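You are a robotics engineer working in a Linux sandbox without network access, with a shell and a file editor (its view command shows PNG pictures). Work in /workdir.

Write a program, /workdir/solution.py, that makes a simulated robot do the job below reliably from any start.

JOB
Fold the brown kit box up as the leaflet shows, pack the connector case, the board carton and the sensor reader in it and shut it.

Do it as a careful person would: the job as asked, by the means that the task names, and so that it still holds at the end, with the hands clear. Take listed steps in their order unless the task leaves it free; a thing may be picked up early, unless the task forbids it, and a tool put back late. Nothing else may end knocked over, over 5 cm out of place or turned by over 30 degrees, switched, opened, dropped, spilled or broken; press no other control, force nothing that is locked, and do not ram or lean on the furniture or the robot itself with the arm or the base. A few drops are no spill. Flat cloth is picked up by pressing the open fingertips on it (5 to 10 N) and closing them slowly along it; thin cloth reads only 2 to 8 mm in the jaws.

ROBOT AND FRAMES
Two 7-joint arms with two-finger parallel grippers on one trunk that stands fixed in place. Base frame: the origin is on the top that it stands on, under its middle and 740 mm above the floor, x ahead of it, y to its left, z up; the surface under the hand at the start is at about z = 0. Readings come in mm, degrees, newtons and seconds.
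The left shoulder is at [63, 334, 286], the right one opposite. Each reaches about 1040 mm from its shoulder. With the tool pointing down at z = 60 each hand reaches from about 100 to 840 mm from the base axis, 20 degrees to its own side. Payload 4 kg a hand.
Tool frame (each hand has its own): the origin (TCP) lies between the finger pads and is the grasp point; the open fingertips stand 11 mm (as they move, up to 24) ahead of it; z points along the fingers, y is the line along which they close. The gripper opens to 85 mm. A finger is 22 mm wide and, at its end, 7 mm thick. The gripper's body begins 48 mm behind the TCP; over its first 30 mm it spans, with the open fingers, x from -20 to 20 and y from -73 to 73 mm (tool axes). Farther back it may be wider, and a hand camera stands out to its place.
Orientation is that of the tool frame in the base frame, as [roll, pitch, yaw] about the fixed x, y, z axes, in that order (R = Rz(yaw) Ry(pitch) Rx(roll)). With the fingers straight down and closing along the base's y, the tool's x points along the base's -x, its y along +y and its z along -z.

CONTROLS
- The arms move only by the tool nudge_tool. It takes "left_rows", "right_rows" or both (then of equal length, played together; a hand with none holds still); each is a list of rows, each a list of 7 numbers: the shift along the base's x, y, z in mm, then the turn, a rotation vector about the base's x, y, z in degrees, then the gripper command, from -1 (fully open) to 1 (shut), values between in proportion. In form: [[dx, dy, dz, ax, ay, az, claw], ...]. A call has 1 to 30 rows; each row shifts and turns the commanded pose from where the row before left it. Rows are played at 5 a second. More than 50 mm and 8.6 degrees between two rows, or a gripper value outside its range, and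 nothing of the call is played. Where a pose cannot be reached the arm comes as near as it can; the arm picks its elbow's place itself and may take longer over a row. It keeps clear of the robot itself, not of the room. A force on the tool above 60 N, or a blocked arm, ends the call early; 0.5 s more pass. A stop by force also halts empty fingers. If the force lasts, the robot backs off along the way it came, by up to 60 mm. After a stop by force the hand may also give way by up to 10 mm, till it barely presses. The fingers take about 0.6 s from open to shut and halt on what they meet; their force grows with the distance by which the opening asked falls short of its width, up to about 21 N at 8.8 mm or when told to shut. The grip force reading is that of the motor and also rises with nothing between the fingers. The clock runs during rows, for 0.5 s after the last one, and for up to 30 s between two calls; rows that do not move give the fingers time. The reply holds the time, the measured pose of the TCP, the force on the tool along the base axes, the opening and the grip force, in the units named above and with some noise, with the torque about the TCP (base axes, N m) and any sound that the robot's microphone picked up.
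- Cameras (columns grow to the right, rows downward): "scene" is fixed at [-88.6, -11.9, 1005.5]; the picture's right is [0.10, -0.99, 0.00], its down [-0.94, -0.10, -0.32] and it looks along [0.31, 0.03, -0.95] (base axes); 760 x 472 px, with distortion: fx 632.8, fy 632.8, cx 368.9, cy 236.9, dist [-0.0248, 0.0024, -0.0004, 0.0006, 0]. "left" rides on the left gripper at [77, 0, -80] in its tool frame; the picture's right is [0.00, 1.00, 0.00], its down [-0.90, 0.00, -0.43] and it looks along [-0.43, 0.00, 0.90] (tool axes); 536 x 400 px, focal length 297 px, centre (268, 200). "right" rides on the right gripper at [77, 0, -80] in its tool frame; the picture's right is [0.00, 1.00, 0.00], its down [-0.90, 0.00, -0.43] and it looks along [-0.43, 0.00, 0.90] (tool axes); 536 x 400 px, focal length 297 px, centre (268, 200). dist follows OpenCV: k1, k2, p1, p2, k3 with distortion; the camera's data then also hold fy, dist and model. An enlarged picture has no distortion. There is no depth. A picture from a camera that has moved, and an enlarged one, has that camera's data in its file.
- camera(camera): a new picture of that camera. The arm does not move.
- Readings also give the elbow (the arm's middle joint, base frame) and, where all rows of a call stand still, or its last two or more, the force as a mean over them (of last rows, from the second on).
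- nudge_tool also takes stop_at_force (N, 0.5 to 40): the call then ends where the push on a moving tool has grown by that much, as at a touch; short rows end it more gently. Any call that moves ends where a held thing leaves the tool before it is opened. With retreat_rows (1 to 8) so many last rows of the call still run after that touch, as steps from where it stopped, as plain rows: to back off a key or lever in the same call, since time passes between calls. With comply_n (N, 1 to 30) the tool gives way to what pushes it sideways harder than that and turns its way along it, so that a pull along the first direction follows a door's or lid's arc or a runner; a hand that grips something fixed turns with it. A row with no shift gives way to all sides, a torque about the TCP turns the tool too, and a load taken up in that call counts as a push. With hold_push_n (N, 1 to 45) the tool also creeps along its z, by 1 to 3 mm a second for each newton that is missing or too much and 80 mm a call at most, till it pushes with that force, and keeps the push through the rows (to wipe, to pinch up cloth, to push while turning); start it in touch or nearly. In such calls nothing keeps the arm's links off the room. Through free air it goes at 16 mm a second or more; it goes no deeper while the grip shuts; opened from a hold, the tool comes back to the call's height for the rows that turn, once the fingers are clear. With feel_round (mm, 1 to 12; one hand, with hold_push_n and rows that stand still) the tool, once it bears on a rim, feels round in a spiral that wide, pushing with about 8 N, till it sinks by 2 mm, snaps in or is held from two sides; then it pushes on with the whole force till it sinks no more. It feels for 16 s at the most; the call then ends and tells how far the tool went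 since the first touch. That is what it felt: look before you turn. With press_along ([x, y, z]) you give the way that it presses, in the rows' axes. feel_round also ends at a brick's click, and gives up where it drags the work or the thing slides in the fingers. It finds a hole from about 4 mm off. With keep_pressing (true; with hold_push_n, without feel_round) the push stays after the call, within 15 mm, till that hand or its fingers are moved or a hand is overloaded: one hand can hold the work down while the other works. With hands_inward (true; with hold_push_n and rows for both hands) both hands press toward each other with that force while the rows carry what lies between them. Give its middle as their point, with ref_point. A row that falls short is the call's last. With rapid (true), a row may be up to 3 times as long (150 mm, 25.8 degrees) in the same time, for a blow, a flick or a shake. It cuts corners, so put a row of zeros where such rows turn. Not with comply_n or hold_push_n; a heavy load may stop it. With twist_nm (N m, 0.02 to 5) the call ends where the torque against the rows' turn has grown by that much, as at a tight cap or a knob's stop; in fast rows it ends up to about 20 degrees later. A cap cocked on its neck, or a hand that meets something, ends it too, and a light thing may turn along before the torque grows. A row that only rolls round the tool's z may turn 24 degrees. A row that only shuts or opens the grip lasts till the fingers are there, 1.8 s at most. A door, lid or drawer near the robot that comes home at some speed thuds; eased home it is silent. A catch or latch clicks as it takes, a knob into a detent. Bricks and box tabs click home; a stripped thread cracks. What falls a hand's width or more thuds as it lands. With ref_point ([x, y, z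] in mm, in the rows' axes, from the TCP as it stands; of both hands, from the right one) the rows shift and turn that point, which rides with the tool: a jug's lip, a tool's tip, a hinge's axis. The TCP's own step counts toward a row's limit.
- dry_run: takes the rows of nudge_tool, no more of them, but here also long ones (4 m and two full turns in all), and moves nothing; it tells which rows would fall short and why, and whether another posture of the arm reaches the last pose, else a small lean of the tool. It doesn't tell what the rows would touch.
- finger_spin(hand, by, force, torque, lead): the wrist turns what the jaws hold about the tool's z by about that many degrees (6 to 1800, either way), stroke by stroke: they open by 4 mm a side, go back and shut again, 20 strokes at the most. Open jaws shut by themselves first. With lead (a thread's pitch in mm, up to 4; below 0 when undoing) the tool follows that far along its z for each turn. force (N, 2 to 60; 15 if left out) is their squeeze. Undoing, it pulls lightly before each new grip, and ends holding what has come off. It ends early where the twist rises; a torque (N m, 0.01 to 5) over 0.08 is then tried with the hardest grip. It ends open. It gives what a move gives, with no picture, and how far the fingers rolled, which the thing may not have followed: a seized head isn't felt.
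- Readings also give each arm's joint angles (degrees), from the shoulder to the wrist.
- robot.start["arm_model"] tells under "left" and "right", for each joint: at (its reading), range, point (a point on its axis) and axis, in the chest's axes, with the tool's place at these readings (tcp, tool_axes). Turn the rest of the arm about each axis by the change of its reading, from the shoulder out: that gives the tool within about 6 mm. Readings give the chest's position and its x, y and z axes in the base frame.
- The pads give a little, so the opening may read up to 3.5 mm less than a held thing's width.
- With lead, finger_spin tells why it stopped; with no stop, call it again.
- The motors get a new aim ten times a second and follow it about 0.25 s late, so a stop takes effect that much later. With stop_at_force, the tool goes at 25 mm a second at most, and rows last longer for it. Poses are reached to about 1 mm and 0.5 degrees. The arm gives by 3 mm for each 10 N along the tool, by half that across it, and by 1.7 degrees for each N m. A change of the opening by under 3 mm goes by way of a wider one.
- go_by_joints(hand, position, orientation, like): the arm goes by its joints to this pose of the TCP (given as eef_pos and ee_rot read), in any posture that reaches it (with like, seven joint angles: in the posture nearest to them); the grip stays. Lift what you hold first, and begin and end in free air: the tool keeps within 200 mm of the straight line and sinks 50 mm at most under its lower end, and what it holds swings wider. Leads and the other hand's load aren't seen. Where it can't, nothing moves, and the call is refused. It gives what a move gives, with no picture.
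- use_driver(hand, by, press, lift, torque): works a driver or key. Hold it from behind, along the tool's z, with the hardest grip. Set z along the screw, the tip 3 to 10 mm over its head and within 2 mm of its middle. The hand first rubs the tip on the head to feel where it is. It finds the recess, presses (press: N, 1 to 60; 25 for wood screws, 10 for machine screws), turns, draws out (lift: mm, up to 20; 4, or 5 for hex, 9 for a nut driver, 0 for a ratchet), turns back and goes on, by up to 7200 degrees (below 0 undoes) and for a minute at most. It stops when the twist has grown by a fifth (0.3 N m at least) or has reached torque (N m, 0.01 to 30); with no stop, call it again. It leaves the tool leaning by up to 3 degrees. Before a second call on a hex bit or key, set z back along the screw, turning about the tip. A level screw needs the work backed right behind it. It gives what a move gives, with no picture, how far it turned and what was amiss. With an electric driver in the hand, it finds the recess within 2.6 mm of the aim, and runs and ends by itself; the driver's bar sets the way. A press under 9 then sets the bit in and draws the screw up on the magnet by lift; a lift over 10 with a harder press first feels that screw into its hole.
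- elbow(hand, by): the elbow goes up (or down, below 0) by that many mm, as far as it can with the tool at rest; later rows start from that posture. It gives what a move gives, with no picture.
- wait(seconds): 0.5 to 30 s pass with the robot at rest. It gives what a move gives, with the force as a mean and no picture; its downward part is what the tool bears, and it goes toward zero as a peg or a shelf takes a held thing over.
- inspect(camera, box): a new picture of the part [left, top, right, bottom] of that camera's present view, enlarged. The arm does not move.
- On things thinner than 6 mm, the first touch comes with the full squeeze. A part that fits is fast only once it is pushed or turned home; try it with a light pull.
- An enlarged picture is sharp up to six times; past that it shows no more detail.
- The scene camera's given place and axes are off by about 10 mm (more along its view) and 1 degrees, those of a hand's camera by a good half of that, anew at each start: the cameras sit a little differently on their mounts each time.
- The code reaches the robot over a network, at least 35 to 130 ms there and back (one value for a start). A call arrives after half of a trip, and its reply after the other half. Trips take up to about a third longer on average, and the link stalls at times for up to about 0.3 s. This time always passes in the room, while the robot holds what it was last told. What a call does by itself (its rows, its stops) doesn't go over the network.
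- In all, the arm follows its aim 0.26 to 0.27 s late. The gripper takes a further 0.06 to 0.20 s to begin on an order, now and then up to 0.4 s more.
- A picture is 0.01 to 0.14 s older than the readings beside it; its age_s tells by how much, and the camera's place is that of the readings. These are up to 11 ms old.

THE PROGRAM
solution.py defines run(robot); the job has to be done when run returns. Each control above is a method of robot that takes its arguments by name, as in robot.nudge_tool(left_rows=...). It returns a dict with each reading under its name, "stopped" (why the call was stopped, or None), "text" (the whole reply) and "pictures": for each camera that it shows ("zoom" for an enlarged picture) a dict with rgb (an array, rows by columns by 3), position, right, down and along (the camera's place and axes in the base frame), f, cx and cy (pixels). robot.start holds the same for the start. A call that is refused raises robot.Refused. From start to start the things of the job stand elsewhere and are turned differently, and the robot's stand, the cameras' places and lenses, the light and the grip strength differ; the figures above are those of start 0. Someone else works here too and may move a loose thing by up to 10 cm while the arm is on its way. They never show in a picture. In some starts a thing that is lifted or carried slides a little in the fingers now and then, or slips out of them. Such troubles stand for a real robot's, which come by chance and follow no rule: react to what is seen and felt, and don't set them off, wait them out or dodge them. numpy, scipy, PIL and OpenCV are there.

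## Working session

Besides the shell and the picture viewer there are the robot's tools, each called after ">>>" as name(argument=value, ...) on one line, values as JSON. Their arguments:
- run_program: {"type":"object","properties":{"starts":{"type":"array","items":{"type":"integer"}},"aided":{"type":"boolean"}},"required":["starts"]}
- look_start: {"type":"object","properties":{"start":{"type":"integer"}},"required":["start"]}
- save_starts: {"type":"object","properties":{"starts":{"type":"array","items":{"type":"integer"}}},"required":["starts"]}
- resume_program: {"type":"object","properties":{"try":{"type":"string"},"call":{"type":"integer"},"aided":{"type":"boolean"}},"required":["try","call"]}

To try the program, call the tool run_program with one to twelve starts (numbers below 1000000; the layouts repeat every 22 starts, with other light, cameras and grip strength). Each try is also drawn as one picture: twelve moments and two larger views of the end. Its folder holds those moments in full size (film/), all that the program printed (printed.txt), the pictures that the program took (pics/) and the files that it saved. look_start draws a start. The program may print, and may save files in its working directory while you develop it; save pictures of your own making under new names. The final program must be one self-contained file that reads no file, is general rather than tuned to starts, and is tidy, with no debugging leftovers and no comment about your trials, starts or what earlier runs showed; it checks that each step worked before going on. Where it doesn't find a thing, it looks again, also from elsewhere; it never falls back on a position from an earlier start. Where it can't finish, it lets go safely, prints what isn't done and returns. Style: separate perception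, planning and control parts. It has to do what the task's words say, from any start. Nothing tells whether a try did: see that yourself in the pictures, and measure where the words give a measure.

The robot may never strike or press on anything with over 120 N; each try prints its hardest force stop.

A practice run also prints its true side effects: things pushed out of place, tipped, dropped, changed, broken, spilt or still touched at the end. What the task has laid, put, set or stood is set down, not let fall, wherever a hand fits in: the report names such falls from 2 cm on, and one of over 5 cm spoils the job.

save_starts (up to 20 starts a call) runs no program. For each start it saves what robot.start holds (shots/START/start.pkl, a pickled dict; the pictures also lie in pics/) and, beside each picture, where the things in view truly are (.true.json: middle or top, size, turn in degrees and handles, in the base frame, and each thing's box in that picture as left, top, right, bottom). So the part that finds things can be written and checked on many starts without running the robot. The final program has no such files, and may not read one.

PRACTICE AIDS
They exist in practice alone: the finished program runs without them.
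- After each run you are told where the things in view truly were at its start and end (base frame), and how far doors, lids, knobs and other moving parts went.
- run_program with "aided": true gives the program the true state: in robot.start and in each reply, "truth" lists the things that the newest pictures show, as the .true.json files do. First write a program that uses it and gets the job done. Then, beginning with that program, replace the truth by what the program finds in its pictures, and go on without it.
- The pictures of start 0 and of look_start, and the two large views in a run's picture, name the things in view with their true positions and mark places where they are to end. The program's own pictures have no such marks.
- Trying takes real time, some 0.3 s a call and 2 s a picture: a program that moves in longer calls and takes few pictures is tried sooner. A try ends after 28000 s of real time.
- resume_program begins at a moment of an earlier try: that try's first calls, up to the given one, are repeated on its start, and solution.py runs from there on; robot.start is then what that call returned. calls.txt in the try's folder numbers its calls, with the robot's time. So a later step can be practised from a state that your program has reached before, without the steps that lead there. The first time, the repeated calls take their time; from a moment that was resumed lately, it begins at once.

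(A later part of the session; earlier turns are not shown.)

```bash
cd /workdir; cat fin/g_job.py
```

```text
# --------------------------------------------------------------------------
# The job
# --------------------------------------------------------------------------

OPEN_AIR = {LEFT: ((240, 170, 290), (400, 700, 400)), RIGHT: ((240, -120, 290), (290, 60, 400))}  # from, to
SURVEY_PLACES = [((250, 170), (250, -110)), ((260, 300), (260, -10)), ((220, 90), (220, -200))]  # of the two hands
SURVEY_TURNS = [((180, 180), 8), ((-90, 90), 0), ((0, 0), 0)]  # the camera side of each hand, and their lean
BASE_MIDDLE, LID_MIDDLE = (0, 0, 0), (0, 120, 0)
# With its back wall creased, the empty box can rest on either side of that crease.
ON_ITS_BASE, ON_ITS_LID = {"base": 0, "back wall": 39, "lid": 0}, {"base": 38, "back wall": 0, "lid": 0}

# least: the angles that show it done; outcomes: how the card may stand after it; hidden: no picture can show all of it
Fold = namedtuple("Fold", "what skill arguments place target least outcomes hidden", defaults=[False])


def wall_folds():
    for side in SIDES:
        name = f"{side} side"
        yield Fold(f"fold up the {name}", Folder.crease, [name], FOLDING_PLACE, BASE_MIDDLE, {name: 82},
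                   [{name: 87, f"{side} front ear": -39, f"{side} back ear": -39}])
    for name in EARS:
        yield Fold(f"fold in the {name}", Folder.ear, [name], FOLDING_PLACE, BASE_MIDDLE, {name: 73},
                   [{name: 82, PANELS[name].parent: 80}])
    for side in SIDES:
        name = f"{side} side"
        yield Fold(f"stand the {name} upright", Folder.stand, [name], FOLDING_PLACE, BASE_MIDDLE, {name: 83},
                   [{name: 87}])
    rolled, *sprung = (dict(zip(ROOF, angles)) for angles in ((89, 90, 89), (51, 57, 33), (36, 1, 1), (60, 27, 16)))
    held = {f"{side} {part}": 89 for side in SIDES for part in ("side", "front ear")}
    yield Fold("roll the front wall over the ears", Folder.roll_front, [], FOLDING_PLACE, BASE_MIDDLE,
               {"front wall": 83}, [{**rolled, **held}] + sprung, hidden=True)


def lid_folds():
    yield Fold("raise the back wall", Folder.back_wall, [], PACKING_PLACE, LID_MIDDLE, {"back wall": 28}, [ON_ITS_BASE])
    for name, least, rest in (("near wing", 84, 88), ("far wing", 84, 88), ("flap", 38, 55)):
        yield Fold(f"fold the lid's {name}", Folder.crease, [name], PACKING_PLACE, LID_MIDDLE, {name: least},
                   [{**ON_ITS_LID, name: rest}, {**ON_ITS_BASE, name: rest}, ON_ITS_LID])
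    yield Fold("set the box back on its base", Folder.drag, [PACKING_PLACE], PACKING_PLACE, BASE_MIDDLE,
               {"back wall": 20}, [ON_ITS_BASE])


SHUT = Fold("shut the lid and tuck its flap in", Folder.shut, [], PACKING_PLACE, BASE_MIDDLE,
            {"back wall": 80, "lid": 85}, [{"back wall": 87, "lid": 93, "flap": 86}]
            + [{"back wall": 49, "lid": sprung, "flap": 53} for sprung in (18, 27, 36, 45, 54)])


class Job:
    def __init__(self, robot):
        self.room, self.sight = Room(robot.start), Sight()
        self.rig = Rig(robot, self.room)
        self.failed_grips, self.alarms = [], 0

    def stages(self):
        """What there is to do, in its order."""
        def folding(folds):
            return [(fold.what, functools.partial(self.fold, fold)) for fold in folds]
        return ([("find the things", self.begin), ("make room for the folding", self.line_up)]
                + folding(wall_folds()) + folding(lid_folds())
                + [(f"pack the {name}", functools.partial(self.pack, name)) for name in ITEMS] + folding([SHUT]))

    def attempt(self, motion, *arguments):
        """Tell whether a motion went as planned; if not, the hands are let free."""
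        try:
            motion(*arguments)
        except Fault as fault:
            print("A motion failed:", fault)
            self.rig.withdraw()
            return False
        return True

    # Looking

    def views(self, hands):
        return self.sight.adjusted([self.rig.view(hand) for hand in hands])

    def begin(self):
        self.attempt(self.rig.go, {hand: pose._replace(p=np.clip(pose.p, *OPEN_AIR[hand]))
                                   for hand, pose in self.rig.aim.items()})
        views = self.survey()
        leaflet = find_leaflet(views)
        self.room.leaflet = Frame(*leaflet.world((-3, 0, 0))[:2], leaflet.yaw)
        self.room.bench_end = find_bench_end(views) or self.room.bench_end

    def survey(self, outcomes=()):
        """Look over the bench from above, and from other places too till everything is found."""
        rig, sight, views = self.rig, self.sight, []
        missing = ["box"]
        for places in SURVEY_PLACES:
            for cams, lean in SURVEY_TURNS:
                poses = {hand: Pose(np.array([*place, 290.0]), tool_axes(cam, (lean, 0)), FULL_OPENING)
                         for hand, place, cam in zip(HANDS, places, cams)}
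                self.attempt(rig.fly, poses, 0, 260)
                views += [rig.view(hand) for hand in HANDS]
            if sight.find_box(sight.adjusted(views), outcomes):
                self.room.box = Shape(sight.box, sight.angles).points
                missing = sight.follow_items(views)
                if not missing:
                    return views
        raise Fault(f"not found: {', '.join(missing)}")

    def look(self, box, target, outcomes=()):
        """Look with both hands at a point of the box, which should be in that frame; search for what is not seen."""
        rig, sight = self.rig, self.sight
        self.room.box = np.vstack([Shape(box, angles).points for angles in sight.guesses(outcomes)])
        self.attempt(rig.fly, {hand: lookout(self.room, hand, rig.aim[hand], box.world(target)) for hand in HANDS})
        views = self.views(HANDS)
        if not sight.follow_box(views, outcomes, box) or sight.follow_items(views):
            self.survey(outcomes)
        self.room.box = Shape(sight.box, sight.angles).points

    def confirm(self, hands):
        """A glance from close by; shadows can mislead it, so it may stop a fold only twice."""
        if self.alarms < 2 and self.sight.has_moved(self.views(hands)):
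            self.alarms += 1
            raise Fault("the box is not where it was")

    def folder(self):
        return Folder(self.rig, self.sight.box, self.sight.angles, self.confirm)

    # The items

    def obstacles(self, name):
        sight = self.sight
        return np.vstack([box_spheres(sight.box, sight.angles)]
                         + [item_spheres(each, frame) for each, frame in sight.items.items() if each != name])

    def pick_and_place(self, name, grip, stages):
        """Take a last look at an item from just above it, move it, and see where it has come to lie."""
        rig, sight, start = self.rig, self.sight, stages[0].frame
        rig.go({grip.hand: raised(holding(grip, stages[0], approach_opening(grip)), 24)}, 25, 1, stop_at_force=12)
        seen, likeness = sight.measure_item(self.views([grip.hand]), name, start.centre)
        if likeness < (0.33 if grip.shift else 0.48) or not alike(seen, start, 10, 10):
            raise Fault(f"the {name} is not where it was")
        seen = Frame(*seen.centre[:2], start.yaw + wrap(seen.yaw - start.yaw, 180))
        move_item(rig, grip, [stage._replace(frame=seen) for stage in stages[:2]] + stages[2:])
        sight.items[name] = stages[-1].frame
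        sight.follow_item(self.views([grip.hand]), name)
        if sight.items[name] is None:
            raise Fault(f"the {name} is not where it was put")

    def carry(self, name, goals, hands, cams, shifts=CENTRED):
        """Try to move an item to one of the goals; tell whether there was a way."""
        sight = self.sight
        start = Stage(sight.items[name], sight.floor(sight.items[name].centre))
        for _ in range(8):
            options = grip_options(self.room, name, start, goals, hands, cams, shifts, self.failed_grips)
            plan = plan_move(self.room, name, start, options, sight.box, self.obstacles(name))
            if plan is None:
                break
            grip, stages = plan
            above, idle = raised(holding(grip, start, approach_opening(grip)), 70), other(grip.hand)
            if not self.attempt(self.rig.fly, {grip.hand: above, idle: RESTS[idle]}, grip.spare):
                self.failed_grips.append(grip)
                continue
            if not self.attempt(self.pick_and_place, name, grip, stages):
                self.failed_grips.append(grip)
                sight.items[name] = None
                self.survey()
            return True
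        return False

    def draw_out(self, name):
        """Take an item out of a corner by whatever part of it can be reached."""
        places = [Stage(place, 0.0) for place in free_nearby(name, self.sight.items[name], self.obstacles(name))]
        return self.carry(name, places, HANDS, BY_SIDES + BY_ENDS, ANYWHERE)

    def park(self, name, way=(), own_side=False):
        frame = self.sight.items[name]
        hands = [nearer_hand(frame)] if own_side else HANDS
        free = free_parking(self.room, name, FOLDING_PLACE, way, self.obstacles(name))
        places = [Stage(place, 0.0) for place in free
                  if nearer_hand(place) in hands and not alike(place, frame, 15, 15)]
        return self.carry(name, places, hands, BY_SIDES + BY_ENDS)

    def line_up(self):
        """While the blank is flat, lay the items where they are easy to pack from, the farthest first."""
        sight = self.sight
        for name in 2 * sorted(ITEMS, key=lambda name: -np.linalg.norm(sight.items[name].centre)):
            if not any(alike(sight.items[name], place, 30, 90) for place in PARKING[:3]):
                self.park(name, [sight.box] + plan_carry(self.room, sight.box, FOLDING_PLACE).frames, own_side=True)

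    def clear(self, way=()):
        """Move the items that lie where the blank or the fingers have to go."""
        for _ in range(8):
            hindering = [name for name, frame in self.sight.items.items() if name not in self.sight.packed()
                         and any(spare_room(FOLDING_PLACE, way, p) < 6 for p in item_points(name, frame, 0, 6)[::3])]
            if not hindering:
                return
            if not (any(self.park(name, way) for name in hindering) or any(map(self.draw_out, hindering))):
                break
        raise Fault("an item is in the way")

    def pack(self, name):
        sight = self.sight
        for _ in range(8):
            if name in sight.packed():
                return
            self.bring(PACKING_PLACE)
            goal, cams = slot(sight.box, name, sight.packed())
            if not (self.carry(name, [goal], HANDS, cams) or self.park(name) or self.draw_out(name)):
                raise Fault(f"the {name} is out of reach")
            self.look(sight.box, BASE_MIDDLE)
        if name not in sight.packed():
            raise Fault(f"the {name} is not in the box")

    # The box

    def bring(self, place):
        """Slide the box to a working place: by its wings while they are flat, later by its front wall."""
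        sight = self.sight
        for _ in range(5):
            if sight.box.apart(place, 100) < 14:
                return
            if sight.angles["front wall"] > 83:
                moved = self.attempt(self.folder().drag, place)
            else:
                self.clear([sight.box] + plan_carry(self.room, sight.box, place).frames)
                moved = self.attempt(self.folder().slide, plan_carry(self.room, sight.box, place))
            self.look(place if moved else sight.box, (0, 45, 0), [ON_ITS_BASE] if sight.angles["base"] else [])
        raise Fault("the box cannot be brought to where both hands reach it")

    def fold(self, fold):
        """Use a skill till the pictures show it done; each repeat makes a little less do."""
        sight, self.alarms = self.sight, 0
        for leeway in (0, 2, 4, 6, 8):
            self.bring(fold.place)
            self.clear()
            felt_right = self.attempt(fold.skill, self.folder(), *fold.arguments)
            self.look(sight.box, fold.target, fold.outcomes)
            looks_right = all(sight.angles[name] >= least - leeway for name, least in fold.least.items())
            if looks_right and (felt_right or not fold.hidden or leeway > 2):
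                return
        raise Fault("the card does not stay where it should")


def run(robot):
    job = Job(robot)
    stages = job.stages()
    for k, (_, stage) in enumerate(stages):
        try:
            stage()
        except (Fault, ValueError) as fault:
            job.rig.withdraw()
            print(f"Stopped: {fault}. Not done: {'; '.join(what for what, _ in stages[k:])}.")
            return
    print("The box is folded, packed and shut.")
```

```bash
cd /workdir; cat fin/e_rig.py; cat fin/a_geom.py
```

```text
# --------------------------------------------------------------------------
# Control
# --------------------------------------------------------------------------

def claw(opening):
    return float(np.clip(1 - 2 * opening / FULL_OPENING, -1, 1))


class Rig:
    """Moves the hands along waypoints and keeps track of what they were last told."""

    def __init__(self, robot, room):
        self.robot, self.room, self.reply, self.sounds = robot, room, robot.start, []
        self.aim = {hand: self.measured(hand) for hand in HANDS}
        self.sag = {hand: np.zeros(3) for hand in HANDS}  # from the controller's aim to ours

    def measured(self, hand):
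        R = Rotation.from_euler("xyz", self.reply[hand + "_ee_rot"], degrees=True).as_matrix()
        width = float(np.clip(self.reply[hand + "_width"], 0, FULL_OPENING))
        return Pose(np.array(self.reply[hand + "_eef_pos"], float), R, width)

    def force(self, hand):
        return np.array(self.reply[hand + "_ft_force"], float)

    def joints(self):
        return {hand: np.array(self.reply[hand + "_joint angles"], float) for hand in HANDS}

    def widths(self):
        return {hand: self.measured(hand).w for hand in HANDS}

    def call(self, name, **arguments):
        try:
            reply = getattr(self.robot, name)(**arguments)
        except self.robot.Refused as refusal:
            raise Fault(f"{name} was refused: {refusal}") from refusal
        if "left_eef_pos" in reply:
            self.reply = reply
        for line in reply["text"].splitlines():
            if "heard" in line:
                self.sounds += re.findall(r"\w+", line)
        return reply

    def view(self, hand):
        picture = self.call("camera", camera=hand)["pictures"][hand]
        return View(hand, picture, self.room.body(self.joints(), self.widths()))

    def trim(self, *hands):
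        """Count the next rows from where the hands truly are, which makes up for the arms' sag."""
        for hand in hands:
            self.sag[hand] = self.sag[hand] + self.measured(hand).p - self.aim[hand].p
            self.aim[hand] = self.measured(hand)._replace(w=self.aim[hand].w)

    def restart(self):
        """After a stop the controller aims at where the hands are."""
        for hand in HANDS:
            pose = self.measured(hand)
            self.aim[hand] = Pose(pose.p + self.sag[hand], pose.R, self.aim[hand].w)

    def go(self, ways, step=39.0, settle=0, **options):
        """Play waypoints (a pose or a list of them for each hand), step mm a row, then settle rows at rest."""
        ways = {hand: [way] if isinstance(way, Pose) else list(way) for hand, way in ways.items()}
        rows = subdivide({hand: self.aim[hand] for hand in ways}, ways, step)
        self.play({hand: poses + poses[-1:] * settle for hand, poses in rows.items()}, **options)

    def play(self, rows, carrying=False, **options):
        """Card that brushes both fingers counts as a held thing, so its leaving only matters when carrying."""
        while rows:
            steps = {}
            for hand, poses in rows.items():
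                poses = [self.aim[hand]] + poses[:MAX_ROWS]
                steps[hand + "_rows"] = [[*map(float, b.p - a.p), *map(float, turn_vector(b.R @ a.R.T)), claw(b.w)]
                                         for a, b in zip(poses, poses[1:])]
            reply = self.call("nudge_tool", **steps, **options)
            self.aim.update({hand: poses[:MAX_ROWS][-1] for hand, poses in rows.items()})
            if reply["stopped"] or "out of reach" in reply["text"]:
                self.restart()
                row = re.search(r"row (\d+)", reply["stopped"] or "")
                if carrying or not row or "left the tool" not in reply["stopped"]:
                    raise Fault(reply["stopped"] or "a pose was out of reach")
                done = min(int(row.group(1)), len(next(iter(rows.values())))) - 1
                first = subdivide(self.aim, {hand: [poses[done]] for hand, poses in rows.items()}, 20.0)
                rows = {hand: first[hand] + poses[done + 1:] for hand, poses in rows.items()}
            else:
                rows = {hand: poses[MAX_ROWS:] for hand, poses in rows.items() if poses[MAX_ROWS:]}

    def press(self, hand, force):
        """Press down with a hand and keep that up until it moves again."""
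        still = [[0.0] * 6 + [claw(self.aim[hand].w)]] * 5
        self.call("nudge_tool", **{hand + "_rows": still},
                  hold_push_n=force, press_along=[0, 0, -1], keep_pressing=True)

    def swing(self, hand, pose, q):
        """Move one arm by its joints."""
        self.call("go_by_joints", hand=hand, position=[float(a) for a in pose.p], like=[float(a) for a in q],
                  orientation=[float(a) for a in Rotation.from_matrix(pose.R).as_euler("xyz", degrees=True)])
        self.aim[hand], self.sag[hand] = pose._replace(w=self.aim[hand].w), np.zeros(3)
        if self.reply["stopped"]:
            self.restart()
            raise Fault(self.reply["stopped"])

    def forecast(self, ways):
        return self.room.forecast(subdivide(self.aim, ways, 39.0), self.joints(), self.widths())

    def can_rise(self, hand, by):
        """Whether the arm stays off the lamp if its hand goes straight up by that much."""
        q = self.forecast({hand: [raised(self.aim[hand], by)]}).q
        return by <= 2 or q is None or self.room.has_headroom(hand, q)

    def fly(self, goals, spare=0.0, lowest=0.0):
        """Take the hands through free air to the goals, the right elbow by spare mm more off the lamp."""
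        room = self.room
        heights = {hand: max(lowest, flying_height(room.box, hand, self.aim[hand], goals.get(hand, self.aim[hand])))
                   for hand in HANDS}

        def aloft(hand, pose):
            return raised(pose, max(0.0, heights[hand] + 24 - pose.p[2]))

        def risen(hand):
            """Straight above where a hand is; stood upright if its wrist would meet something."""
            pose = aloft(hand, self.aim[hand])
            upright = pose._replace(R=tool_axes(cam_and_lean(pose.R)[0], room.arms[hand].ease(pose.p)))
            return max(pose, upright, key=lambda goal: min(0, *self.forecast({hand: [goal]})[:2]))
        for hand, goal in goals.items():
            if goal is not RESTS[hand] and not self.can_rise(hand, heights[hand] + 24 - self.aim[hand].p[2]):
                self.fly({hand: RESTS[hand]})
        up = {hand: risen(hand) for hand in goals}
        above = {hand: aloft(hand, goal) for hand, goal in goals.items()}
        postures = {hand: room.posture(hand, pose, spare) for hand, pose in above.items()}
        if any(q is None for q in postures.values()):
            raise Fault("a pose is out of reach")
        direct = {hand: [up[hand], above[hand], goals[hand]] for hand in goals}
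        slack, clearance, q = self.forecast(direct)
        if slack > 2 and clearance > 5 and all(np.abs(q[h] - postures[h])[[0, 2]].max() < 6 for h in goals):
            return self.go(direct, settle=1)
        if any(up[hand].p[2] > self.aim[hand].p[2] + 2 for hand in goals):
            self.go(up)
        widths = {hand: max(self.aim[hand].w, goals.get(hand, self.aim[hand]).w) for hand in HANDS}
        for hand, pose, q in route(room, self.joints(), self.aim, above, widths, heights, spare):
            self.swing(hand, pose, q)
        self.go(goals, settle=1)

    def lift(self, *hands, by=45.0):
        self.go({hand: [raised(self.aim[hand], 9), raised(self.aim[hand], by)] for hand in hands}, 20)

    def lower(self, hand, goal):
        """Lower what a hand holds till it bears, a little past the goal at most; tell how far above that it is."""
        with contextlib.suppress(Fault):
            self.go({hand: raised(goal, -4)}, 5, carrying=True, stop_at_force=4)
        return self.aim[hand].p[2] - goal.p[2]

    def withdraw(self):
        """Let go of whatever is in the fingers, and lift the hands that are low as far as they go freely."""
        for hand in HANDS:
            width = self.measured(hand).w
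            if width > self.aim[hand].w + 3:
                with contextlib.suppress(Fault):
                    self.go({hand: self.aim[hand]._replace(w=min(width + 8, FULL_OPENING))}, settle=3)
        for hand in sorted(HANDS, key=lambda hand: self.force(hand)[2]):
            free = next((by for by in (60, 45, 30, 15) if self.can_rise(hand, by)), 0)
            if free and self.aim[hand].p[2] < 150:
                with contextlib.suppress(Fault):
                    self.go({hand: raised(self.aim[hand], free)}, 5, stop_at_force=25)
"""Fold the brown kit box, pack the connector case, the board carton and the sensor reader, and shut it.

Parts: geometry, perception, planning, control, and the job made of them.  Lengths are in mm, angles in degrees.
"""
import contextlib
import functools
import itertools
import re
from collections import namedtuple

import cv2
import numpy as np
from scipy.optimize import least_squares
from scipy.spatial.transform import Rotation

# --------------------------------------------------------------------------
# Geometry
# --------------------------------------------------------------------------

HANDS = LEFT, RIGHT = "left", "right"
UP = np.array([0.0, 0.0, 1.0])
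PAD_HALF_WIDTH, PAD_THICKNESS, FULL_OPENING, MAX_ROWS = 11.0, 6.5, 85.0, 30

Pose = namedtuple("Pose", "p R w")  # TCP, tool axes, opening


class Fault(Exception):
    """A step did not go as planned."""


def unit(v):
    v = np.asarray(v, float)
    return v / np.linalg.norm(v, axis=-1, keepdims=True)


def polar(radius, degrees):
    return radius * np.cos(np.radians(degrees)), radius * np.sin(np.radians(degrees))


def heading(degrees):
    return np.array([*polar(1.0, degrees), 0.0])


def azimuth(v):
    return float(np.degrees(np.arctan2(v[1], v[0])))


def wrap(degrees, period=360.0):
    return (degrees + period / 2) % period - period / 2


def turn(rotation_vector):
    """Matrix of a rotation vector."""
    return cv2.Rodrigues(np.radians(np.asarray(rotation_vector, float)))[0]


def turn_vector(R):
    return Rotation.from_matrix(R).as_rotvec(degrees=True)


def other(hand):
    return LEFT if hand == RIGHT else RIGHT


def tool_axes(cam, lean=(0.0, 0.0)):
    """Fingers down, camera side toward azimuth cam, wrist leaning by the level vector lean."""
    x = heading(cam)
    return turn([-lean[1], lean[0], 0.0]) @ np.column_stack([x, np.cross(-UP, x), -UP])


def cam_and_lean(R):
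    """The inverse of tool_axes."""
    back = -R[:, 2]
    flat = np.hypot(back[0], back[1])
    lean = back[:2] * (np.degrees(np.arctan2(flat, back[2])) / max(flat, 1e-9))
    return azimuth(turn([lean[1], -lean[0], 0.0]) @ R[:, 0]), lean


def finger_length(opening):
    """How far the fingertips stand ahead of the TCP."""
    return float(np.interp(opening, [0, 10, 20, 30, 42, 55, 65, 75, 85],
                           [24, 24, 23.7, 23, 21.7, 19.6, 17.3, 14.5, 11]))


def tip_pose(point, R, w=0.0, offset=0.0):
    """The fingertips' middle (plus offset along tool y) over point, their lowest corner at its height."""
    p = np.asarray(point, float) - R @ [0.0, offset, finger_length(w)]
    drop = PAD_HALF_WIDTH * abs(R[2, 0]) + (w / 2 + PAD_THICKNESS) * abs(R[2, 1]) - finger_length(w) * R[2, 2]
    return Pose(np.array([p[0], p[1], point[2] + drop]), R, w)


def raised(pose, by):
    return pose._replace(p=pose.p + by * UP)


class Frame:
    """Level axes u, v of a thing on the bench; yaw is the azimuth of u."""

    def __init__(self, x, y, yaw):
        self.centre, self.yaw = np.array([x, y, 0.0]), float(yaw)
        self.axes = np.column_stack([heading(yaw), heading(yaw + 90), UP])

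    def world(self, points):
        return self.centre + np.asarray(points, float) @ self.axes.T

    def local(self, points):
        return (np.asarray(points, float) - self.centre) @ self.axes

    def place(self, pose):
        """A pose given in these axes, in the base frame."""
        return Pose(self.world(pose.p), self.axes @ pose.R, pose.w)

    def tip(self, point, cam, lean=(0.0, 0.0), w=0.0):
        return self.place(tip_pose(point, tool_axes(cam, lean), w))

    def toward(self, goal, t):
        centre = self.centre + t * (goal.centre - self.centre)
        return Frame(centre[0], centre[1], self.yaw + t * wrap(goal.yaw - self.yaw))

    def apart(self, frame, radius):
        """How far a point at that radius may lie from its place in the other frame."""
        return np.linalg.norm(self.centre - frame.centre) + radius * np.radians(abs(wrap(self.yaw - frame.yaw)))


# The blank, with v toward the lid.  It is worked with u pointing away from the robot, hence "far" and "near".
CARD, CREASE_Z = 3.0, 1.5
BASE_U, BASE_V, SIDE_V, LID_U, LID_V = 76.5, 56.6, 53.3, 72.0, 198.7
SIDES = {"far": 1, "near": -1}
ENDS = {"back": 1, "front": -1}

# parent: the panel that its angle counts from, or None for the bench; out: azimuth from the hinge to the free edge
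Panel = namedtuple("Panel", "parent hinge out outline")


def mirrored(half):
    return half + [(-u, v) for u, v in half[::-1]]


def blank_panels():
    panels = {
        "base": Panel(None, (0, BASE_V), -90, mirrored([(BASE_U, -BASE_V), (BASE_U, BASE_V)])),
        "front wall": Panel("base", (0, -BASE_V), -90, mirrored([(76.5, -BASE_V), (76.5, -96)])),
        "wall top": Panel("front wall", (0, -96), -90, mirrored([(73.3, -96), (73.3, -103)])),
        "inner wall": Panel("wall top", (0, -103), -90, mirrored([(73.3, -103), (70.3, -138.3)])),
        "back wall": Panel(None, (0, BASE_V), 90, mirrored([(76.5, BASE_V), (76.5, 95.6)])),
        "lid": Panel("back wall", (0, 95.6), 90, mirrored([(72.7, 95.6), (72.7, 199.5)])),
        "flap": Panel("lid", (0, LID_V), 90, mirrored([(67, LID_V), (55.6, 229.7)]))}
    for side, s in SIDES.items():
        def flipped(outline):
            return [(s * u, v) for u, v in outline]
        panels[f"{side} side"] = Panel("base", (s * BASE_U, 0), 90 - 90 * s, flipped(
            [(BASE_U, -SIDE_V), (115.5, -SIDE_V), (115.5, SIDE_V), (BASE_U, SIDE_V)]))
        panels[f"{side} wing"] = Panel("lid", (s * LID_U, 0), 90 - 90 * s, flipped(
            [(LID_U, 101), (84, 107.8), (95, 119.8), (102.7, 138.5), (102.7, 180.9), (LID_U, 192.1)]))
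        for end, t in ENDS.items():
            reach = 99.7 if t > 0 else 102.7
            panels[f"{side} {end} ear"] = Panel(f"{side} side", (0, t * SIDE_V), 90 * t, flipped(
                [(79.5, t * SIDE_V), (113.6, t * SIDE_V), (113.6, t * (reach - 20)),
                 (103, t * reach), (79.5, t * reach)]))
    return panels


PANELS = blank_panels()
BLANK_CORNERS = np.array([(u, v, 0.0) for panel in PANELS.values() for u, v in panel.outline])


def placements(frame, angles):
    """Rotation and shift that take each panel from the flat blank to its place."""
    placed = {}
    for name, panel in PANELS.items():
        R, t = placed.get(panel.parent, (frame.axes, frame.centre))
        fold, hinge = turn(heading(panel.out - 90) * angles[name]), np.array([*panel.hinge, CREASE_Z])
        placed[name] = R @ fold, t + R @ (hinge - fold @ hinge)
    return placed


ITEM_HEIGHT = 17.0
ITEMS = {"connector case": (32.0, 70.0), "board carton": (48.0, 62.0), "sensor reader": (28.0, 66.0)}
```

```bash
cd /workdir; cat fin/x_dev.py fin/y_aided.py fin/y_log.py exp/order.py; diff fin_ctx14b/f_skills.py fin/f_skills.py; diff fin_ctx14b/g_job.py fin/g_job.py
```

```text
# ---- dev only ----
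import os, sys, time, pickle, traceback
np.set_printoptions(precision=1, suppress=True, linewidth=200)
REAL = '/runs/' in os.getcwd()
_log = open('log.txt', 'w') if REAL else sys.stdout
_print = print
def print(*a, **k): _print(*a, **k, file=_log); _log.flush()
T0 = time.time(); I = lambda a: ' '.join('%d' % round(x) for x in a)
TN = {n: 'brown kit box ' + n.replace('far', 'right').replace('near', 'left').replace('wing', 'lid wing').replace('flap', 'lid flap') for n in PANELS}
AB = {n: ''.join(w[0] for w in n.split()) for n in PANELS}; AB.update({'front wall': 'FW', 'back wall': 'BW', 'wall top': 'WT', 'inner wall': 'IW', 'lid': 'L', 'flap': 'F'})
class D: truth = {}; n = 0; tag = ''; job = None; last = {}; worst = {}
def note(r):
    for t in r.get('truth') or []: D.truth[t['name']] = dict(t, n=D.n)
def ttilt(): t = D.truth.get('brown kit box', {}).get('tilt') or 0; return t if t > 3 else 0
def tframe(name):
    t = D.truth[name]; back = 56.6 * (1 - np.cos(np.radians(ttilt()))) * (name == 'brown kit box')
    return Frame(*(np.array(t['centre']) - back * heading(t['yaw'] + 90))[:2], t['yaw'])
def tangles():
    a = {n: D.truth[TN[n]]['now'] if TN[n] in D.truth else 0.0 for n in PANELS}; a['base'] = ttilt(); a['back wall'] -= ttilt(); return a
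def changes():
    if 'brown kit box' not in D.truth: return ''
    now = {AB[n]: '%d' % round(a) for n, a in tangles().items()}
    for k, n in (('box', 'brown kit box'), *((n[:4], n) for n in ITEMS)):
        if n in D.truth: t = D.truth[n]; now[k] = '(%s y%d%s)' % (I(t['centre']), t['yaw'], ' t%d' % t['tilt'] if t['tilt'] else '')
    s = ' '.join('%s=%s' % kv for kv in now.items() if D.last.get(kv[0], '0') != kv[1]); D.last = now; return s
def why(room, rows, q, widths):
    q = dict(q); B = {h: room.arms[h].spheres(q[h], widths[h]) for h in HANDS}; worst = (1e9,); ws = (1e9,)
    def g(n, a, b):
        d = np.linalg.norm(a[:, None, :3] - b[None, :, :3], axis=2) - a[:, 3:] - b[:, 3]; k = np.unravel_index(d.argmin(), d.shape)
        return (round(d.min()), n, int(k[0]), int(k[1]))
    for i in range(len(next(iter(rows.values())))):
        for h, P in rows.items():
            a = room.arms[h]; q[h] = a.follow(q[h], P[i])
            if q[h] is None: return (-99, 'noik', h), (-99,)
            B[h] = a.spheres(q[h], P[i].w); s = np.minimum(q[h] - a.limits[:, 0], a.limits[:, 1] - q[h]); ws = min(ws, (round(s.min()), h[0] + 'j%d' % (s.argmin() + 1)))
            worst = min(worst, g(h[0] + '-post', B[h], room.post), g(h[0] + '-col', B[h][:-13], a.column), g(h[0] + '-ocol', B[h], room.arms[other(h)].column),
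                        (round((room.off_leaflet(B[h][:, :3]) - B[h][:, 3]).min()), h[0] + '-leaf'), (round(room.clearance(h, B[h])) + .5, h[0] + '-lamp'))
        worst = min(worst, g('l-r', B['left'], B['right']))
    return worst, ws
def site():
    return next(('%s:%d' % (f.name, f.lineno) for f in traceback.extract_stack()[::-1] if f.name not in
                 ('site', 'call', '_c', '_p', 'play', 'go', 'lift', 'press', 'swing', 'fly', 'view', 'views', '<listcomp>', 'hover', 'lower', '_v', '_s')), '')
_call, _play, _view = Rig.call, Rig.play, Rig.view
def _c(s, name, **k):
    r = _call(s, name, **k); D.n += 1; note(r)
    if not REAL or name == 'camera': return r
    known = ('time', 'left_', 'right_', 'chest', 'stops so far', 'right joints', 'left joints', 'hardest')
    extra = [l[:150].split('; the commanded')[0] for l in r['text'].split('\n') if l and not l.startswith(known)]
    F = ['%s F%s w%.0f z%.1f' % (h[0], I(s.force(h)), s.reply[h + '_width'], s.measured(h).p[2] - finger_length(s.measured(h).w)) for h in HANDS if np.linalg.norm(s.force(h)) > 2.5 or h + '_rows' in k]
    print('  #%d t%.0f %s%s' % (D.n, r['time'], site(), ' J' if name == 'go_by_joints' else ''), *F, changes(), *extra)
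    return r
def _p(s, rows, **o):
    c, k = why(s.room, rows, s.joints(), s.widths())
    if c[0] < 1 or k[0] < 0.5: print('  !', D.tag, site(), *c, '|', *k)
    if RIGHT in rows and os.environ.get('LAMP'):
        q, a, L = s.joints()[RIGHT], s.room.arms[RIGHT], []
        for P in rows[RIGHT]: q = a.follow(q, P); L.append(s.room.off_lamp(a.spheres(q, P.w)))
        if min(L) < float(os.environ['LAMP']): print('  lamp', D.tag[:14], site(), round(min(L)), 'row%d/%d' % (np.argmin(L) + 1, len(L)))
    _play(s, rows, **o)
_swing = Rig.swing
def _s(s, hand, pose, q):
    a = s.room.arms[hand]; L = min(s.room.off_lamp(a.spheres(x, 40)) for x in np.linspace(s.joints()[hand], q, 20))
    if L < float(os.environ.get('LAMP', 1)): print('  lampJ', D.tag[:14], site(), round(L))
    _swing(s, hand, pose, q)
Rig.swing = _s
def _v(s, hand):
    if not REAL: s.call('camera', camera=hand); return None
    r = s.call('camera', camera=hand); p = r['pictures'][hand]; sg = D.job.sight
    pickle.dump(dict(pic=p, cam=hand, tag=D.tag, site=site(), n=D.n, q=s.joints(), pose={h: tuple(s.measured(h)) for h in HANDS}, truth=dict(D.truth),
                     mounts=sg.mounts, colours=sg.colours, angles=dict(sg.angles), box=sg.box and (*sg.box.centre[:2], sg.box.yaw)), open('shot%03d.pkl' % D.n, 'wb'))
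    return View(hand, p, s.room.body(s.joints(), s.widths()))
Rig.call, Rig.play, Rig.view = _c, _p, _v
_attempt, _init = Job.attempt, Job.__init__
def _a(s, motion, *a):
    if motion.__name__ == 'fly': return _attempt(s, motion, *a)
    D.tag = motion.__name__ + ''.join(' ' + x for x in a if isinstance(x, str))
    print('>', D.tag, '#%d t%.0f real %.0f' % (D.n, s.rig.reply['time'], time.time() - T0)) if REAL else 0; ok = _attempt(s, motion, *a)
    if not REAL and ok: s.rig.robot.effect(motion, a, s)
    return ok
def _i(s, robot):
    if 'arm_model' not in robot.start: robot.start['arm_model'] = pickle.load(open('/workdir/shots/6/start.pkl', 'rb'))['arm_model']
    _init(s, robot); D.job = s; note(robot.start)
Job.attempt, Job.__init__ = _a, _i
_move = move_item
def move_item(rig, grip, stages):
    print('  move', *grip, 'z%d n%d' % (max(x.z for x in stages), len(stages)), I(stages[0].frame.centre[:2]), '>', I(stages[-1].frame.centre[:2])); _move(rig, grip, stages)
    if not REAL: rig.robot.moved(stages)
def use_truth(s, *a):
    s.box, s.angles = tframe('brown kit box'), tangles()
    s.items.update({n: tframe(n) for n in ITEMS if n in D.truth})
_run = run
def run(robot):
    try: _run(robot)
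    except Exception: print(traceback.format_exc()[-900:])
    print('END #%d t%.0f real %.0f' % (D.n, D.job.rig.reply['time'], time.time() - T0), *(['%s=%d' % (AB[n], round(a)) for n, a in tangles().items()] if REAL and D.truth else []))
def use_truth(s, *a):
    s.box, s.angles = tframe('brown kit box'), tangles(); return True
Sight.follow_box = Sight.find_box = use_truth
Sight.follow_item = lambda s, views, name: s.items.update({name: tframe(name)})
Sight.measure_item = lambda s, views, name, near: (tframe(name), 1)
Sight.has_moved = lambda s, views: s.box.apart(tframe('brown kit box'), 100) > 6
if not REAL:
    Sight.adjusted = lambda s, v: v
    def find_leaflet(v): t = D.truth['box leaflet']; return Frame(*(np.array(t['centre']) - 93.5 * heading(t['yaw'] + 90))[:2], t['yaw'] + 90)
    def find_bench_end(v): return D.job.rig.robot.end
def ferr(f, n, per=360):
    if f is None: return 'None'
    if n not in D.truth: return '(%s y%d)' % (I(f.centre[:2]), f.yaw)
    t = tframe(n); return '%.1f/%.1f' % (np.linalg.norm((f.centre - t.centre)[:2]), wrap(f.yaw - t.yaw, per))
_fb, _fi, _mi, _fit, _fitem = Sight.follow_box, Sight.follow_item, Sight.measure_item, fit_box, fit_item
def fit_box(*a, **k): D.fit = _fit(*a, **k); return D.fit
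def _1(s, views, outcomes, near):
    ok = _fb(s, views, outcomes, near); ta = tangles()
    print('  see', 'box' if ok else 'LOST', ferr(s.box, 'brown kit box'), 'n%d s%.2f' % D.fit[1:], *['%s %d/%d' % (AB[n], s.angles[n], ta[n]) for n in PANELS if any(n in x for x in outcomes)]); return ok
def _2(s, views, name):
    old = s.items[name]; D.lk = []; _fi(s, views, name)
    if s.items[name] is not old or old is None: print('  see', name[:4], ferr(s.items[name], name, 180), *D.lk)
def _3(s, views, name, near):
    r = _mi(s, views, name, near)
    if sys._getframe(1).f_code.co_name == 'pick_and_place': print('  see low', name[:4], ferr(r[0], name, 180), '%.2f' % r[1])
    else: D.lk.append('%.2f' % r[1])
    return r
_hm = Sight.has_moved
def _4(s, views):
    r = _hm(s, views); print('  see moved' if r else '  see still', 'n%d s%.2f d%.1f' % (*D.fit[1:], D.fit.frame.apart(s.box, 100))); return r
Sight.follow_box, Sight.follow_item, Sight.measure_item, Sight.has_moved = _1, _2, _3, _4


_sb = search_box
def search_box(v, a): return _sb(v, a) if D.job.sight.box else [tframe('brown kit box')]
def run(robot):
    job = Job(robot)
    for c in ('scene', 'left', 'right'): job.rig.call('camera', camera=c)
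    job.sight.angles = {n: float(round(a)) if TN[n] in D.truth else {'base': 0., 'wall top': 90., 'inner wall': 89., 'flap': 0., 'back wall': 0., 'lid': 0., 'far wing': 0., 'near wing': 0.}.get(n, 88.) for n, a in tangles().items()}; print(changes())
    job.room.box = Shape(tframe('brown kit box'), job.sight.angles).points
    stages = job.stages(); k = [w for w, _ in stages].index(FROM)
    job.stages = lambda: [stages[0]] + BEFORE(job) + stages[k:]
    globals()['Job'] = lambda robot: job
    try: _run(robot)
    except Exception: print(traceback.format_exc()[-900:])
    print('END #%d t%.0f real %.0f' % (D.n, job.rig.reply['time'], time.time() - T0), *['%s=%d' % (AB[n], round(a)) for n, a in tangles().items()])
FROM, BEFORE = 'raise the back wall', lambda job: []
18a19
> ON_FLOOR = Hold((0, 0), -90, (13, -24))
35a37,48
>     def rocks(self, hold):
>         """Whether the hold is on the raised lid, which tilts the box as it is pressed down to the bench."""
>         return hold.at[1] > BASE_V and self.angles["back wall"] > 10
> 
>     def descent(self, hold):
>         """A holding hand's way down to just above the card; round the back crease, where it rocks the box."""
>         u, v = hold.at
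>         if not self.rocks(hold):
>             return [self.holding(hold, z) for z in (55, 9)]
>         arc = [polar(v + 9 - BASE_V, a) for a in range(60, 0, -8)]
>         return [self.box.tip((u, BASE_V + reach - 9, CARD + height), hold.cam, hold.lean) for reach, height in arc]
> 
42,44c55,57
<         rig, holder = self.rig, other(hand)
<         self.hover({holder: self.holding(hold, 55), hand: way[0]}, spare)
<         rig.go({holder: self.holding(hold, 9), hand: way[1]}, 20, 1)
---
>         rig, holder, (above, *down) = self.rig, other(hand), self.descent(hold)
>         self.hover({holder: above, hand: way[0]}, spare)
>         rig.go({holder: down, hand: [between(*way[:2], (k + 1) / len(down)) for k in range(len(down))]}, 20, 1)
48c61,62
<         self.confirm(HANDS)
---
>         if not self.rocks(hold):
>             self.confirm(HANDS)
89c103
<         self.engage(hand, how.hold, [finger(length + 7, z) for z in (55, 6, -1)], 30)
---
>         self.engage(hand, how.hold, [finger(length + 7, z) for z in (100 if self.rocks(how.hold) else 55, 6, -1)], 30)
119c133,134
<         rig.lift(*HANDS)
---
>         rig.lift(hand)
>         rig.go({other(hand): self.descent(how.hold)[::-1]}, 20)
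257,258c272,278
<         """Pinch the rolled front wall and draw the box to the goal."""
<         rig = self.rig
---
>         """Pinch the rolled front wall, lead the box down onto its base if it is tilted, and draw it to the goal."""
>         rig, tilt = self.rig, self.angles["base"]
> 
>         def on_roll(height, w, a=tilt):
>             pose = self.pinching(height, w, box=Frame(0, 0, 0))
>             R, shift = placements(self.box, {**self.angles, "base": a})["base"]
>             return Pose(R @ pose.p + shift, R @ pose.R, w)
260,261c280,281
<         self.hover({RIGHT: self.pinching(58, 26)}, 30)
<         rig.go({RIGHT: self.pinching(22, 26)}, 12, 1)
---
>         self.hover({RIGHT: on_roll(58, 26)}, 30)
>         rig.go({RIGHT: on_roll(22, 26)}, 12, 1)
263c283
<         rig.go({RIGHT: self.pinching(22, 0)}, 5, 3)
---
>         rig.go({RIGHT: on_roll(22, 0)}, 5, 3)
266c286,287
<         rig.go({RIGHT: self.pinching(22, 0, box=goal)}, 12, 1)
---
>         down = [on_roll(22, 0, a) for a in np.arange(0, tilt, 4)[::-1]]
>         rig.go({RIGHT: down + [self.pinching(22, 0, box=goal)]}, 12, 1)
271,298c292,307
<         """Raise the lid by a wing, then push it from behind till the back wall stands against the ears."""
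<         rig, box, hinge = self.rig, self.box, np.array([0, BASE_V, CREASE_Z])
< 
<         def on_wing(a, w, height=9.0):
<             pose, R = tip_pose((LID_U, 158, height), tool_axes(90, (0, 27)), w), turn([a, 0, 0])
<             return box.place(Pose(hinge + R @ (pose.p - hinge), R @ pose.R, w))
< 
<         def behind(a):
<             lean = np.interp(a, (30, 90), (8, 0)), np.interp(a, (30, 120), (0, 8))
<             if a <= 90:
<                 v, z = polar(143.6, a)
<                 v, z = v + 1.5 - np.interp(a, (70, 90), (35, 0)) * np.tan(np.radians(lean[1])), max(z - 35, 12)
<             else:
<                 v, z = np.add(polar(68, a), polar(1.5, a - 90)) + [0, 40.5]
<             return box.tip((0, BASE_V + v + PAD_HALF_WIDTH, z - 3), 90, lean)
<         hold, start = Hold((0, 0), -90, (13, -24)), box.tip((0, 234, 95), 90, (8, 0))
<         if self.angles["back wall"] + self.angles["lid"] < 10:
<             self.engage(LEFT, hold, [on_wing(0, 26, z) for z in (55, 9, 9)], 20)
<             rig.go({LEFT: on_wing(0, 0)}, 5, 1)
<             rig.go({LEFT: [on_wing(a, 0) for a in range(6, 48, 6)]}, 12)
<             rig.go({LEFT: [on_wing(30, 0), on_wing(18, 0), on_wing(18, 26), on_wing(18, 26, 50)]}, 20)
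<             rig.go({LEFT: [start, raised(start, -83)]})
<             rig.trim(LEFT)
<         else:
<             self.engage(LEFT, hold, [start, raised(start, -83), raised(start, -83)], 20)
<         rig.go({LEFT: [behind(a) for a in range(12, 103, 10)]}, 12, 2)
<         rig.go({LEFT: [behind(a) for a in range(90, 30, -10)] + [raised(start, -50)]}, 25)
<         rig.lift(RIGHT, by=60)
---
>         """Lead the lid up by the flap's side edge, till the back wall stands against the ears."""
>         rig, hinge = self.rig, np.array([0, BASE_V, 0])
>         first = self.angles["back wall"] + 0.75 * self.angles["lid"]
>         below = min(first, 14)  # how far the fingertip reaches past an edge that is off the bench
> 
>         def beside(a, off, z=-1.0):
>             edge = [62.1, 212, 0] + off * heading(20) + below / 2 * heading(110)
>             point = hinge + turn([a, 0, 0]) @ (edge - hinge) + [PAD_HALF_WIDTH, PAD_THICKNESS, z - below]
>             return self.box.tip(point, 180, (0, np.interp(a, (30, 100), (0, 8))))
>         self.engage(LEFT, ON_FLOOR, [beside(first, 8, 55), beside(first, 8, 6), beside(first, 6)], 40)
>         for angles, step in (([first], 4), (np.linspace(first, 103, 21), 14)):
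>             rig.go({LEFT: [beside(a, -6) for a in angles]}, step, 2)
>             if rig.force(LEFT) @ self.box.axes[:, 0] < 2:
>                 raise Fault("the finger is not on the edge")
>         rig.go({LEFT: [beside(a, -6) for a in range(90, 40, -8)] + [beside(42, 10), beside(42, 10, 20)]}, 22)
>         rig.lift(RIGHT, by=70)
10a11,12
> # With its back wall creased, the empty box can rest on either side of that crease.
> ON_ITS_BASE, ON_ITS_LID = {"base": 0, "back wall": 39, "lid": 0}, {"base": 38, "back wall": 0, "lid": 0}
35c37,38
<     for name, least, rest in (("far wing", 84, 88), ("flap", 38, 55), ("near wing", 84, 88)):
---
>     yield Fold("raise the back wall", Folder.back_wall, [], PACKING_PLACE, LID_MIDDLE, {"back wall": 28}, [ON_ITS_BASE])
>     for name, least, rest in (("near wing", 84, 88), ("far wing", 84, 88), ("flap", 38, 55)):
37,39c40,42
<                    [{name: rest}])
<     yield Fold("raise the back wall", Folder.back_wall, [], PACKING_PLACE, BASE_MIDDLE, {"back wall": 28},
<                [{"back wall": 41, "lid": 0}])
---
>                    [{**ON_ITS_LID, name: rest}, {**ON_ITS_BASE, name: rest}, ON_ITS_LID])
>     yield Fold("set the box back on its base", Folder.drag, [PACKING_PLACE], PACKING_PLACE, BASE_MIDDLE,
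>                {"back wall": 20}, [ON_ITS_BASE])
219c222
<             self.look(place if moved else sight.box, (0, 45, 0))
---
>             self.look(place if moved else sight.box, (0, 45, 0), [ON_ITS_BASE] if sight.angles["base"] else [])
```

```bash
cd /workdir; ./mkfin.sh x_dev.py y_aided.py ../exp/lift.py; cat exp/var.json
```

```text
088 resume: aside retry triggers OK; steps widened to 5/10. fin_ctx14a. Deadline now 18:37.
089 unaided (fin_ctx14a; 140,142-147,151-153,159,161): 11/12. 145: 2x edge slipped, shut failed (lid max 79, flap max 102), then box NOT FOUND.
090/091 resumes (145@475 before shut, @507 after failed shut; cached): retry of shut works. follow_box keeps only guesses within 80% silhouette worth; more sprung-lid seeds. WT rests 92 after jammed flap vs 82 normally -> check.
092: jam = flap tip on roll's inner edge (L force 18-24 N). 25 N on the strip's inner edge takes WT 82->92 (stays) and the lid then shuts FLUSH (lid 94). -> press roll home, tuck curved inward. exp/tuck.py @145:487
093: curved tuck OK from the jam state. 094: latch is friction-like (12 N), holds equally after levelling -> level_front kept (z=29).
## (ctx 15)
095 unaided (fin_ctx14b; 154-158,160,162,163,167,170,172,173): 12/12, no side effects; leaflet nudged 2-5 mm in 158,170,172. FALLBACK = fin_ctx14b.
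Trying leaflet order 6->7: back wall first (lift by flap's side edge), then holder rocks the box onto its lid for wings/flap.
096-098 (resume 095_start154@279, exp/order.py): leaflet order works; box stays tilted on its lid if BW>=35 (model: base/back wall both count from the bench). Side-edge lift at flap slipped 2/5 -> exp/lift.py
```

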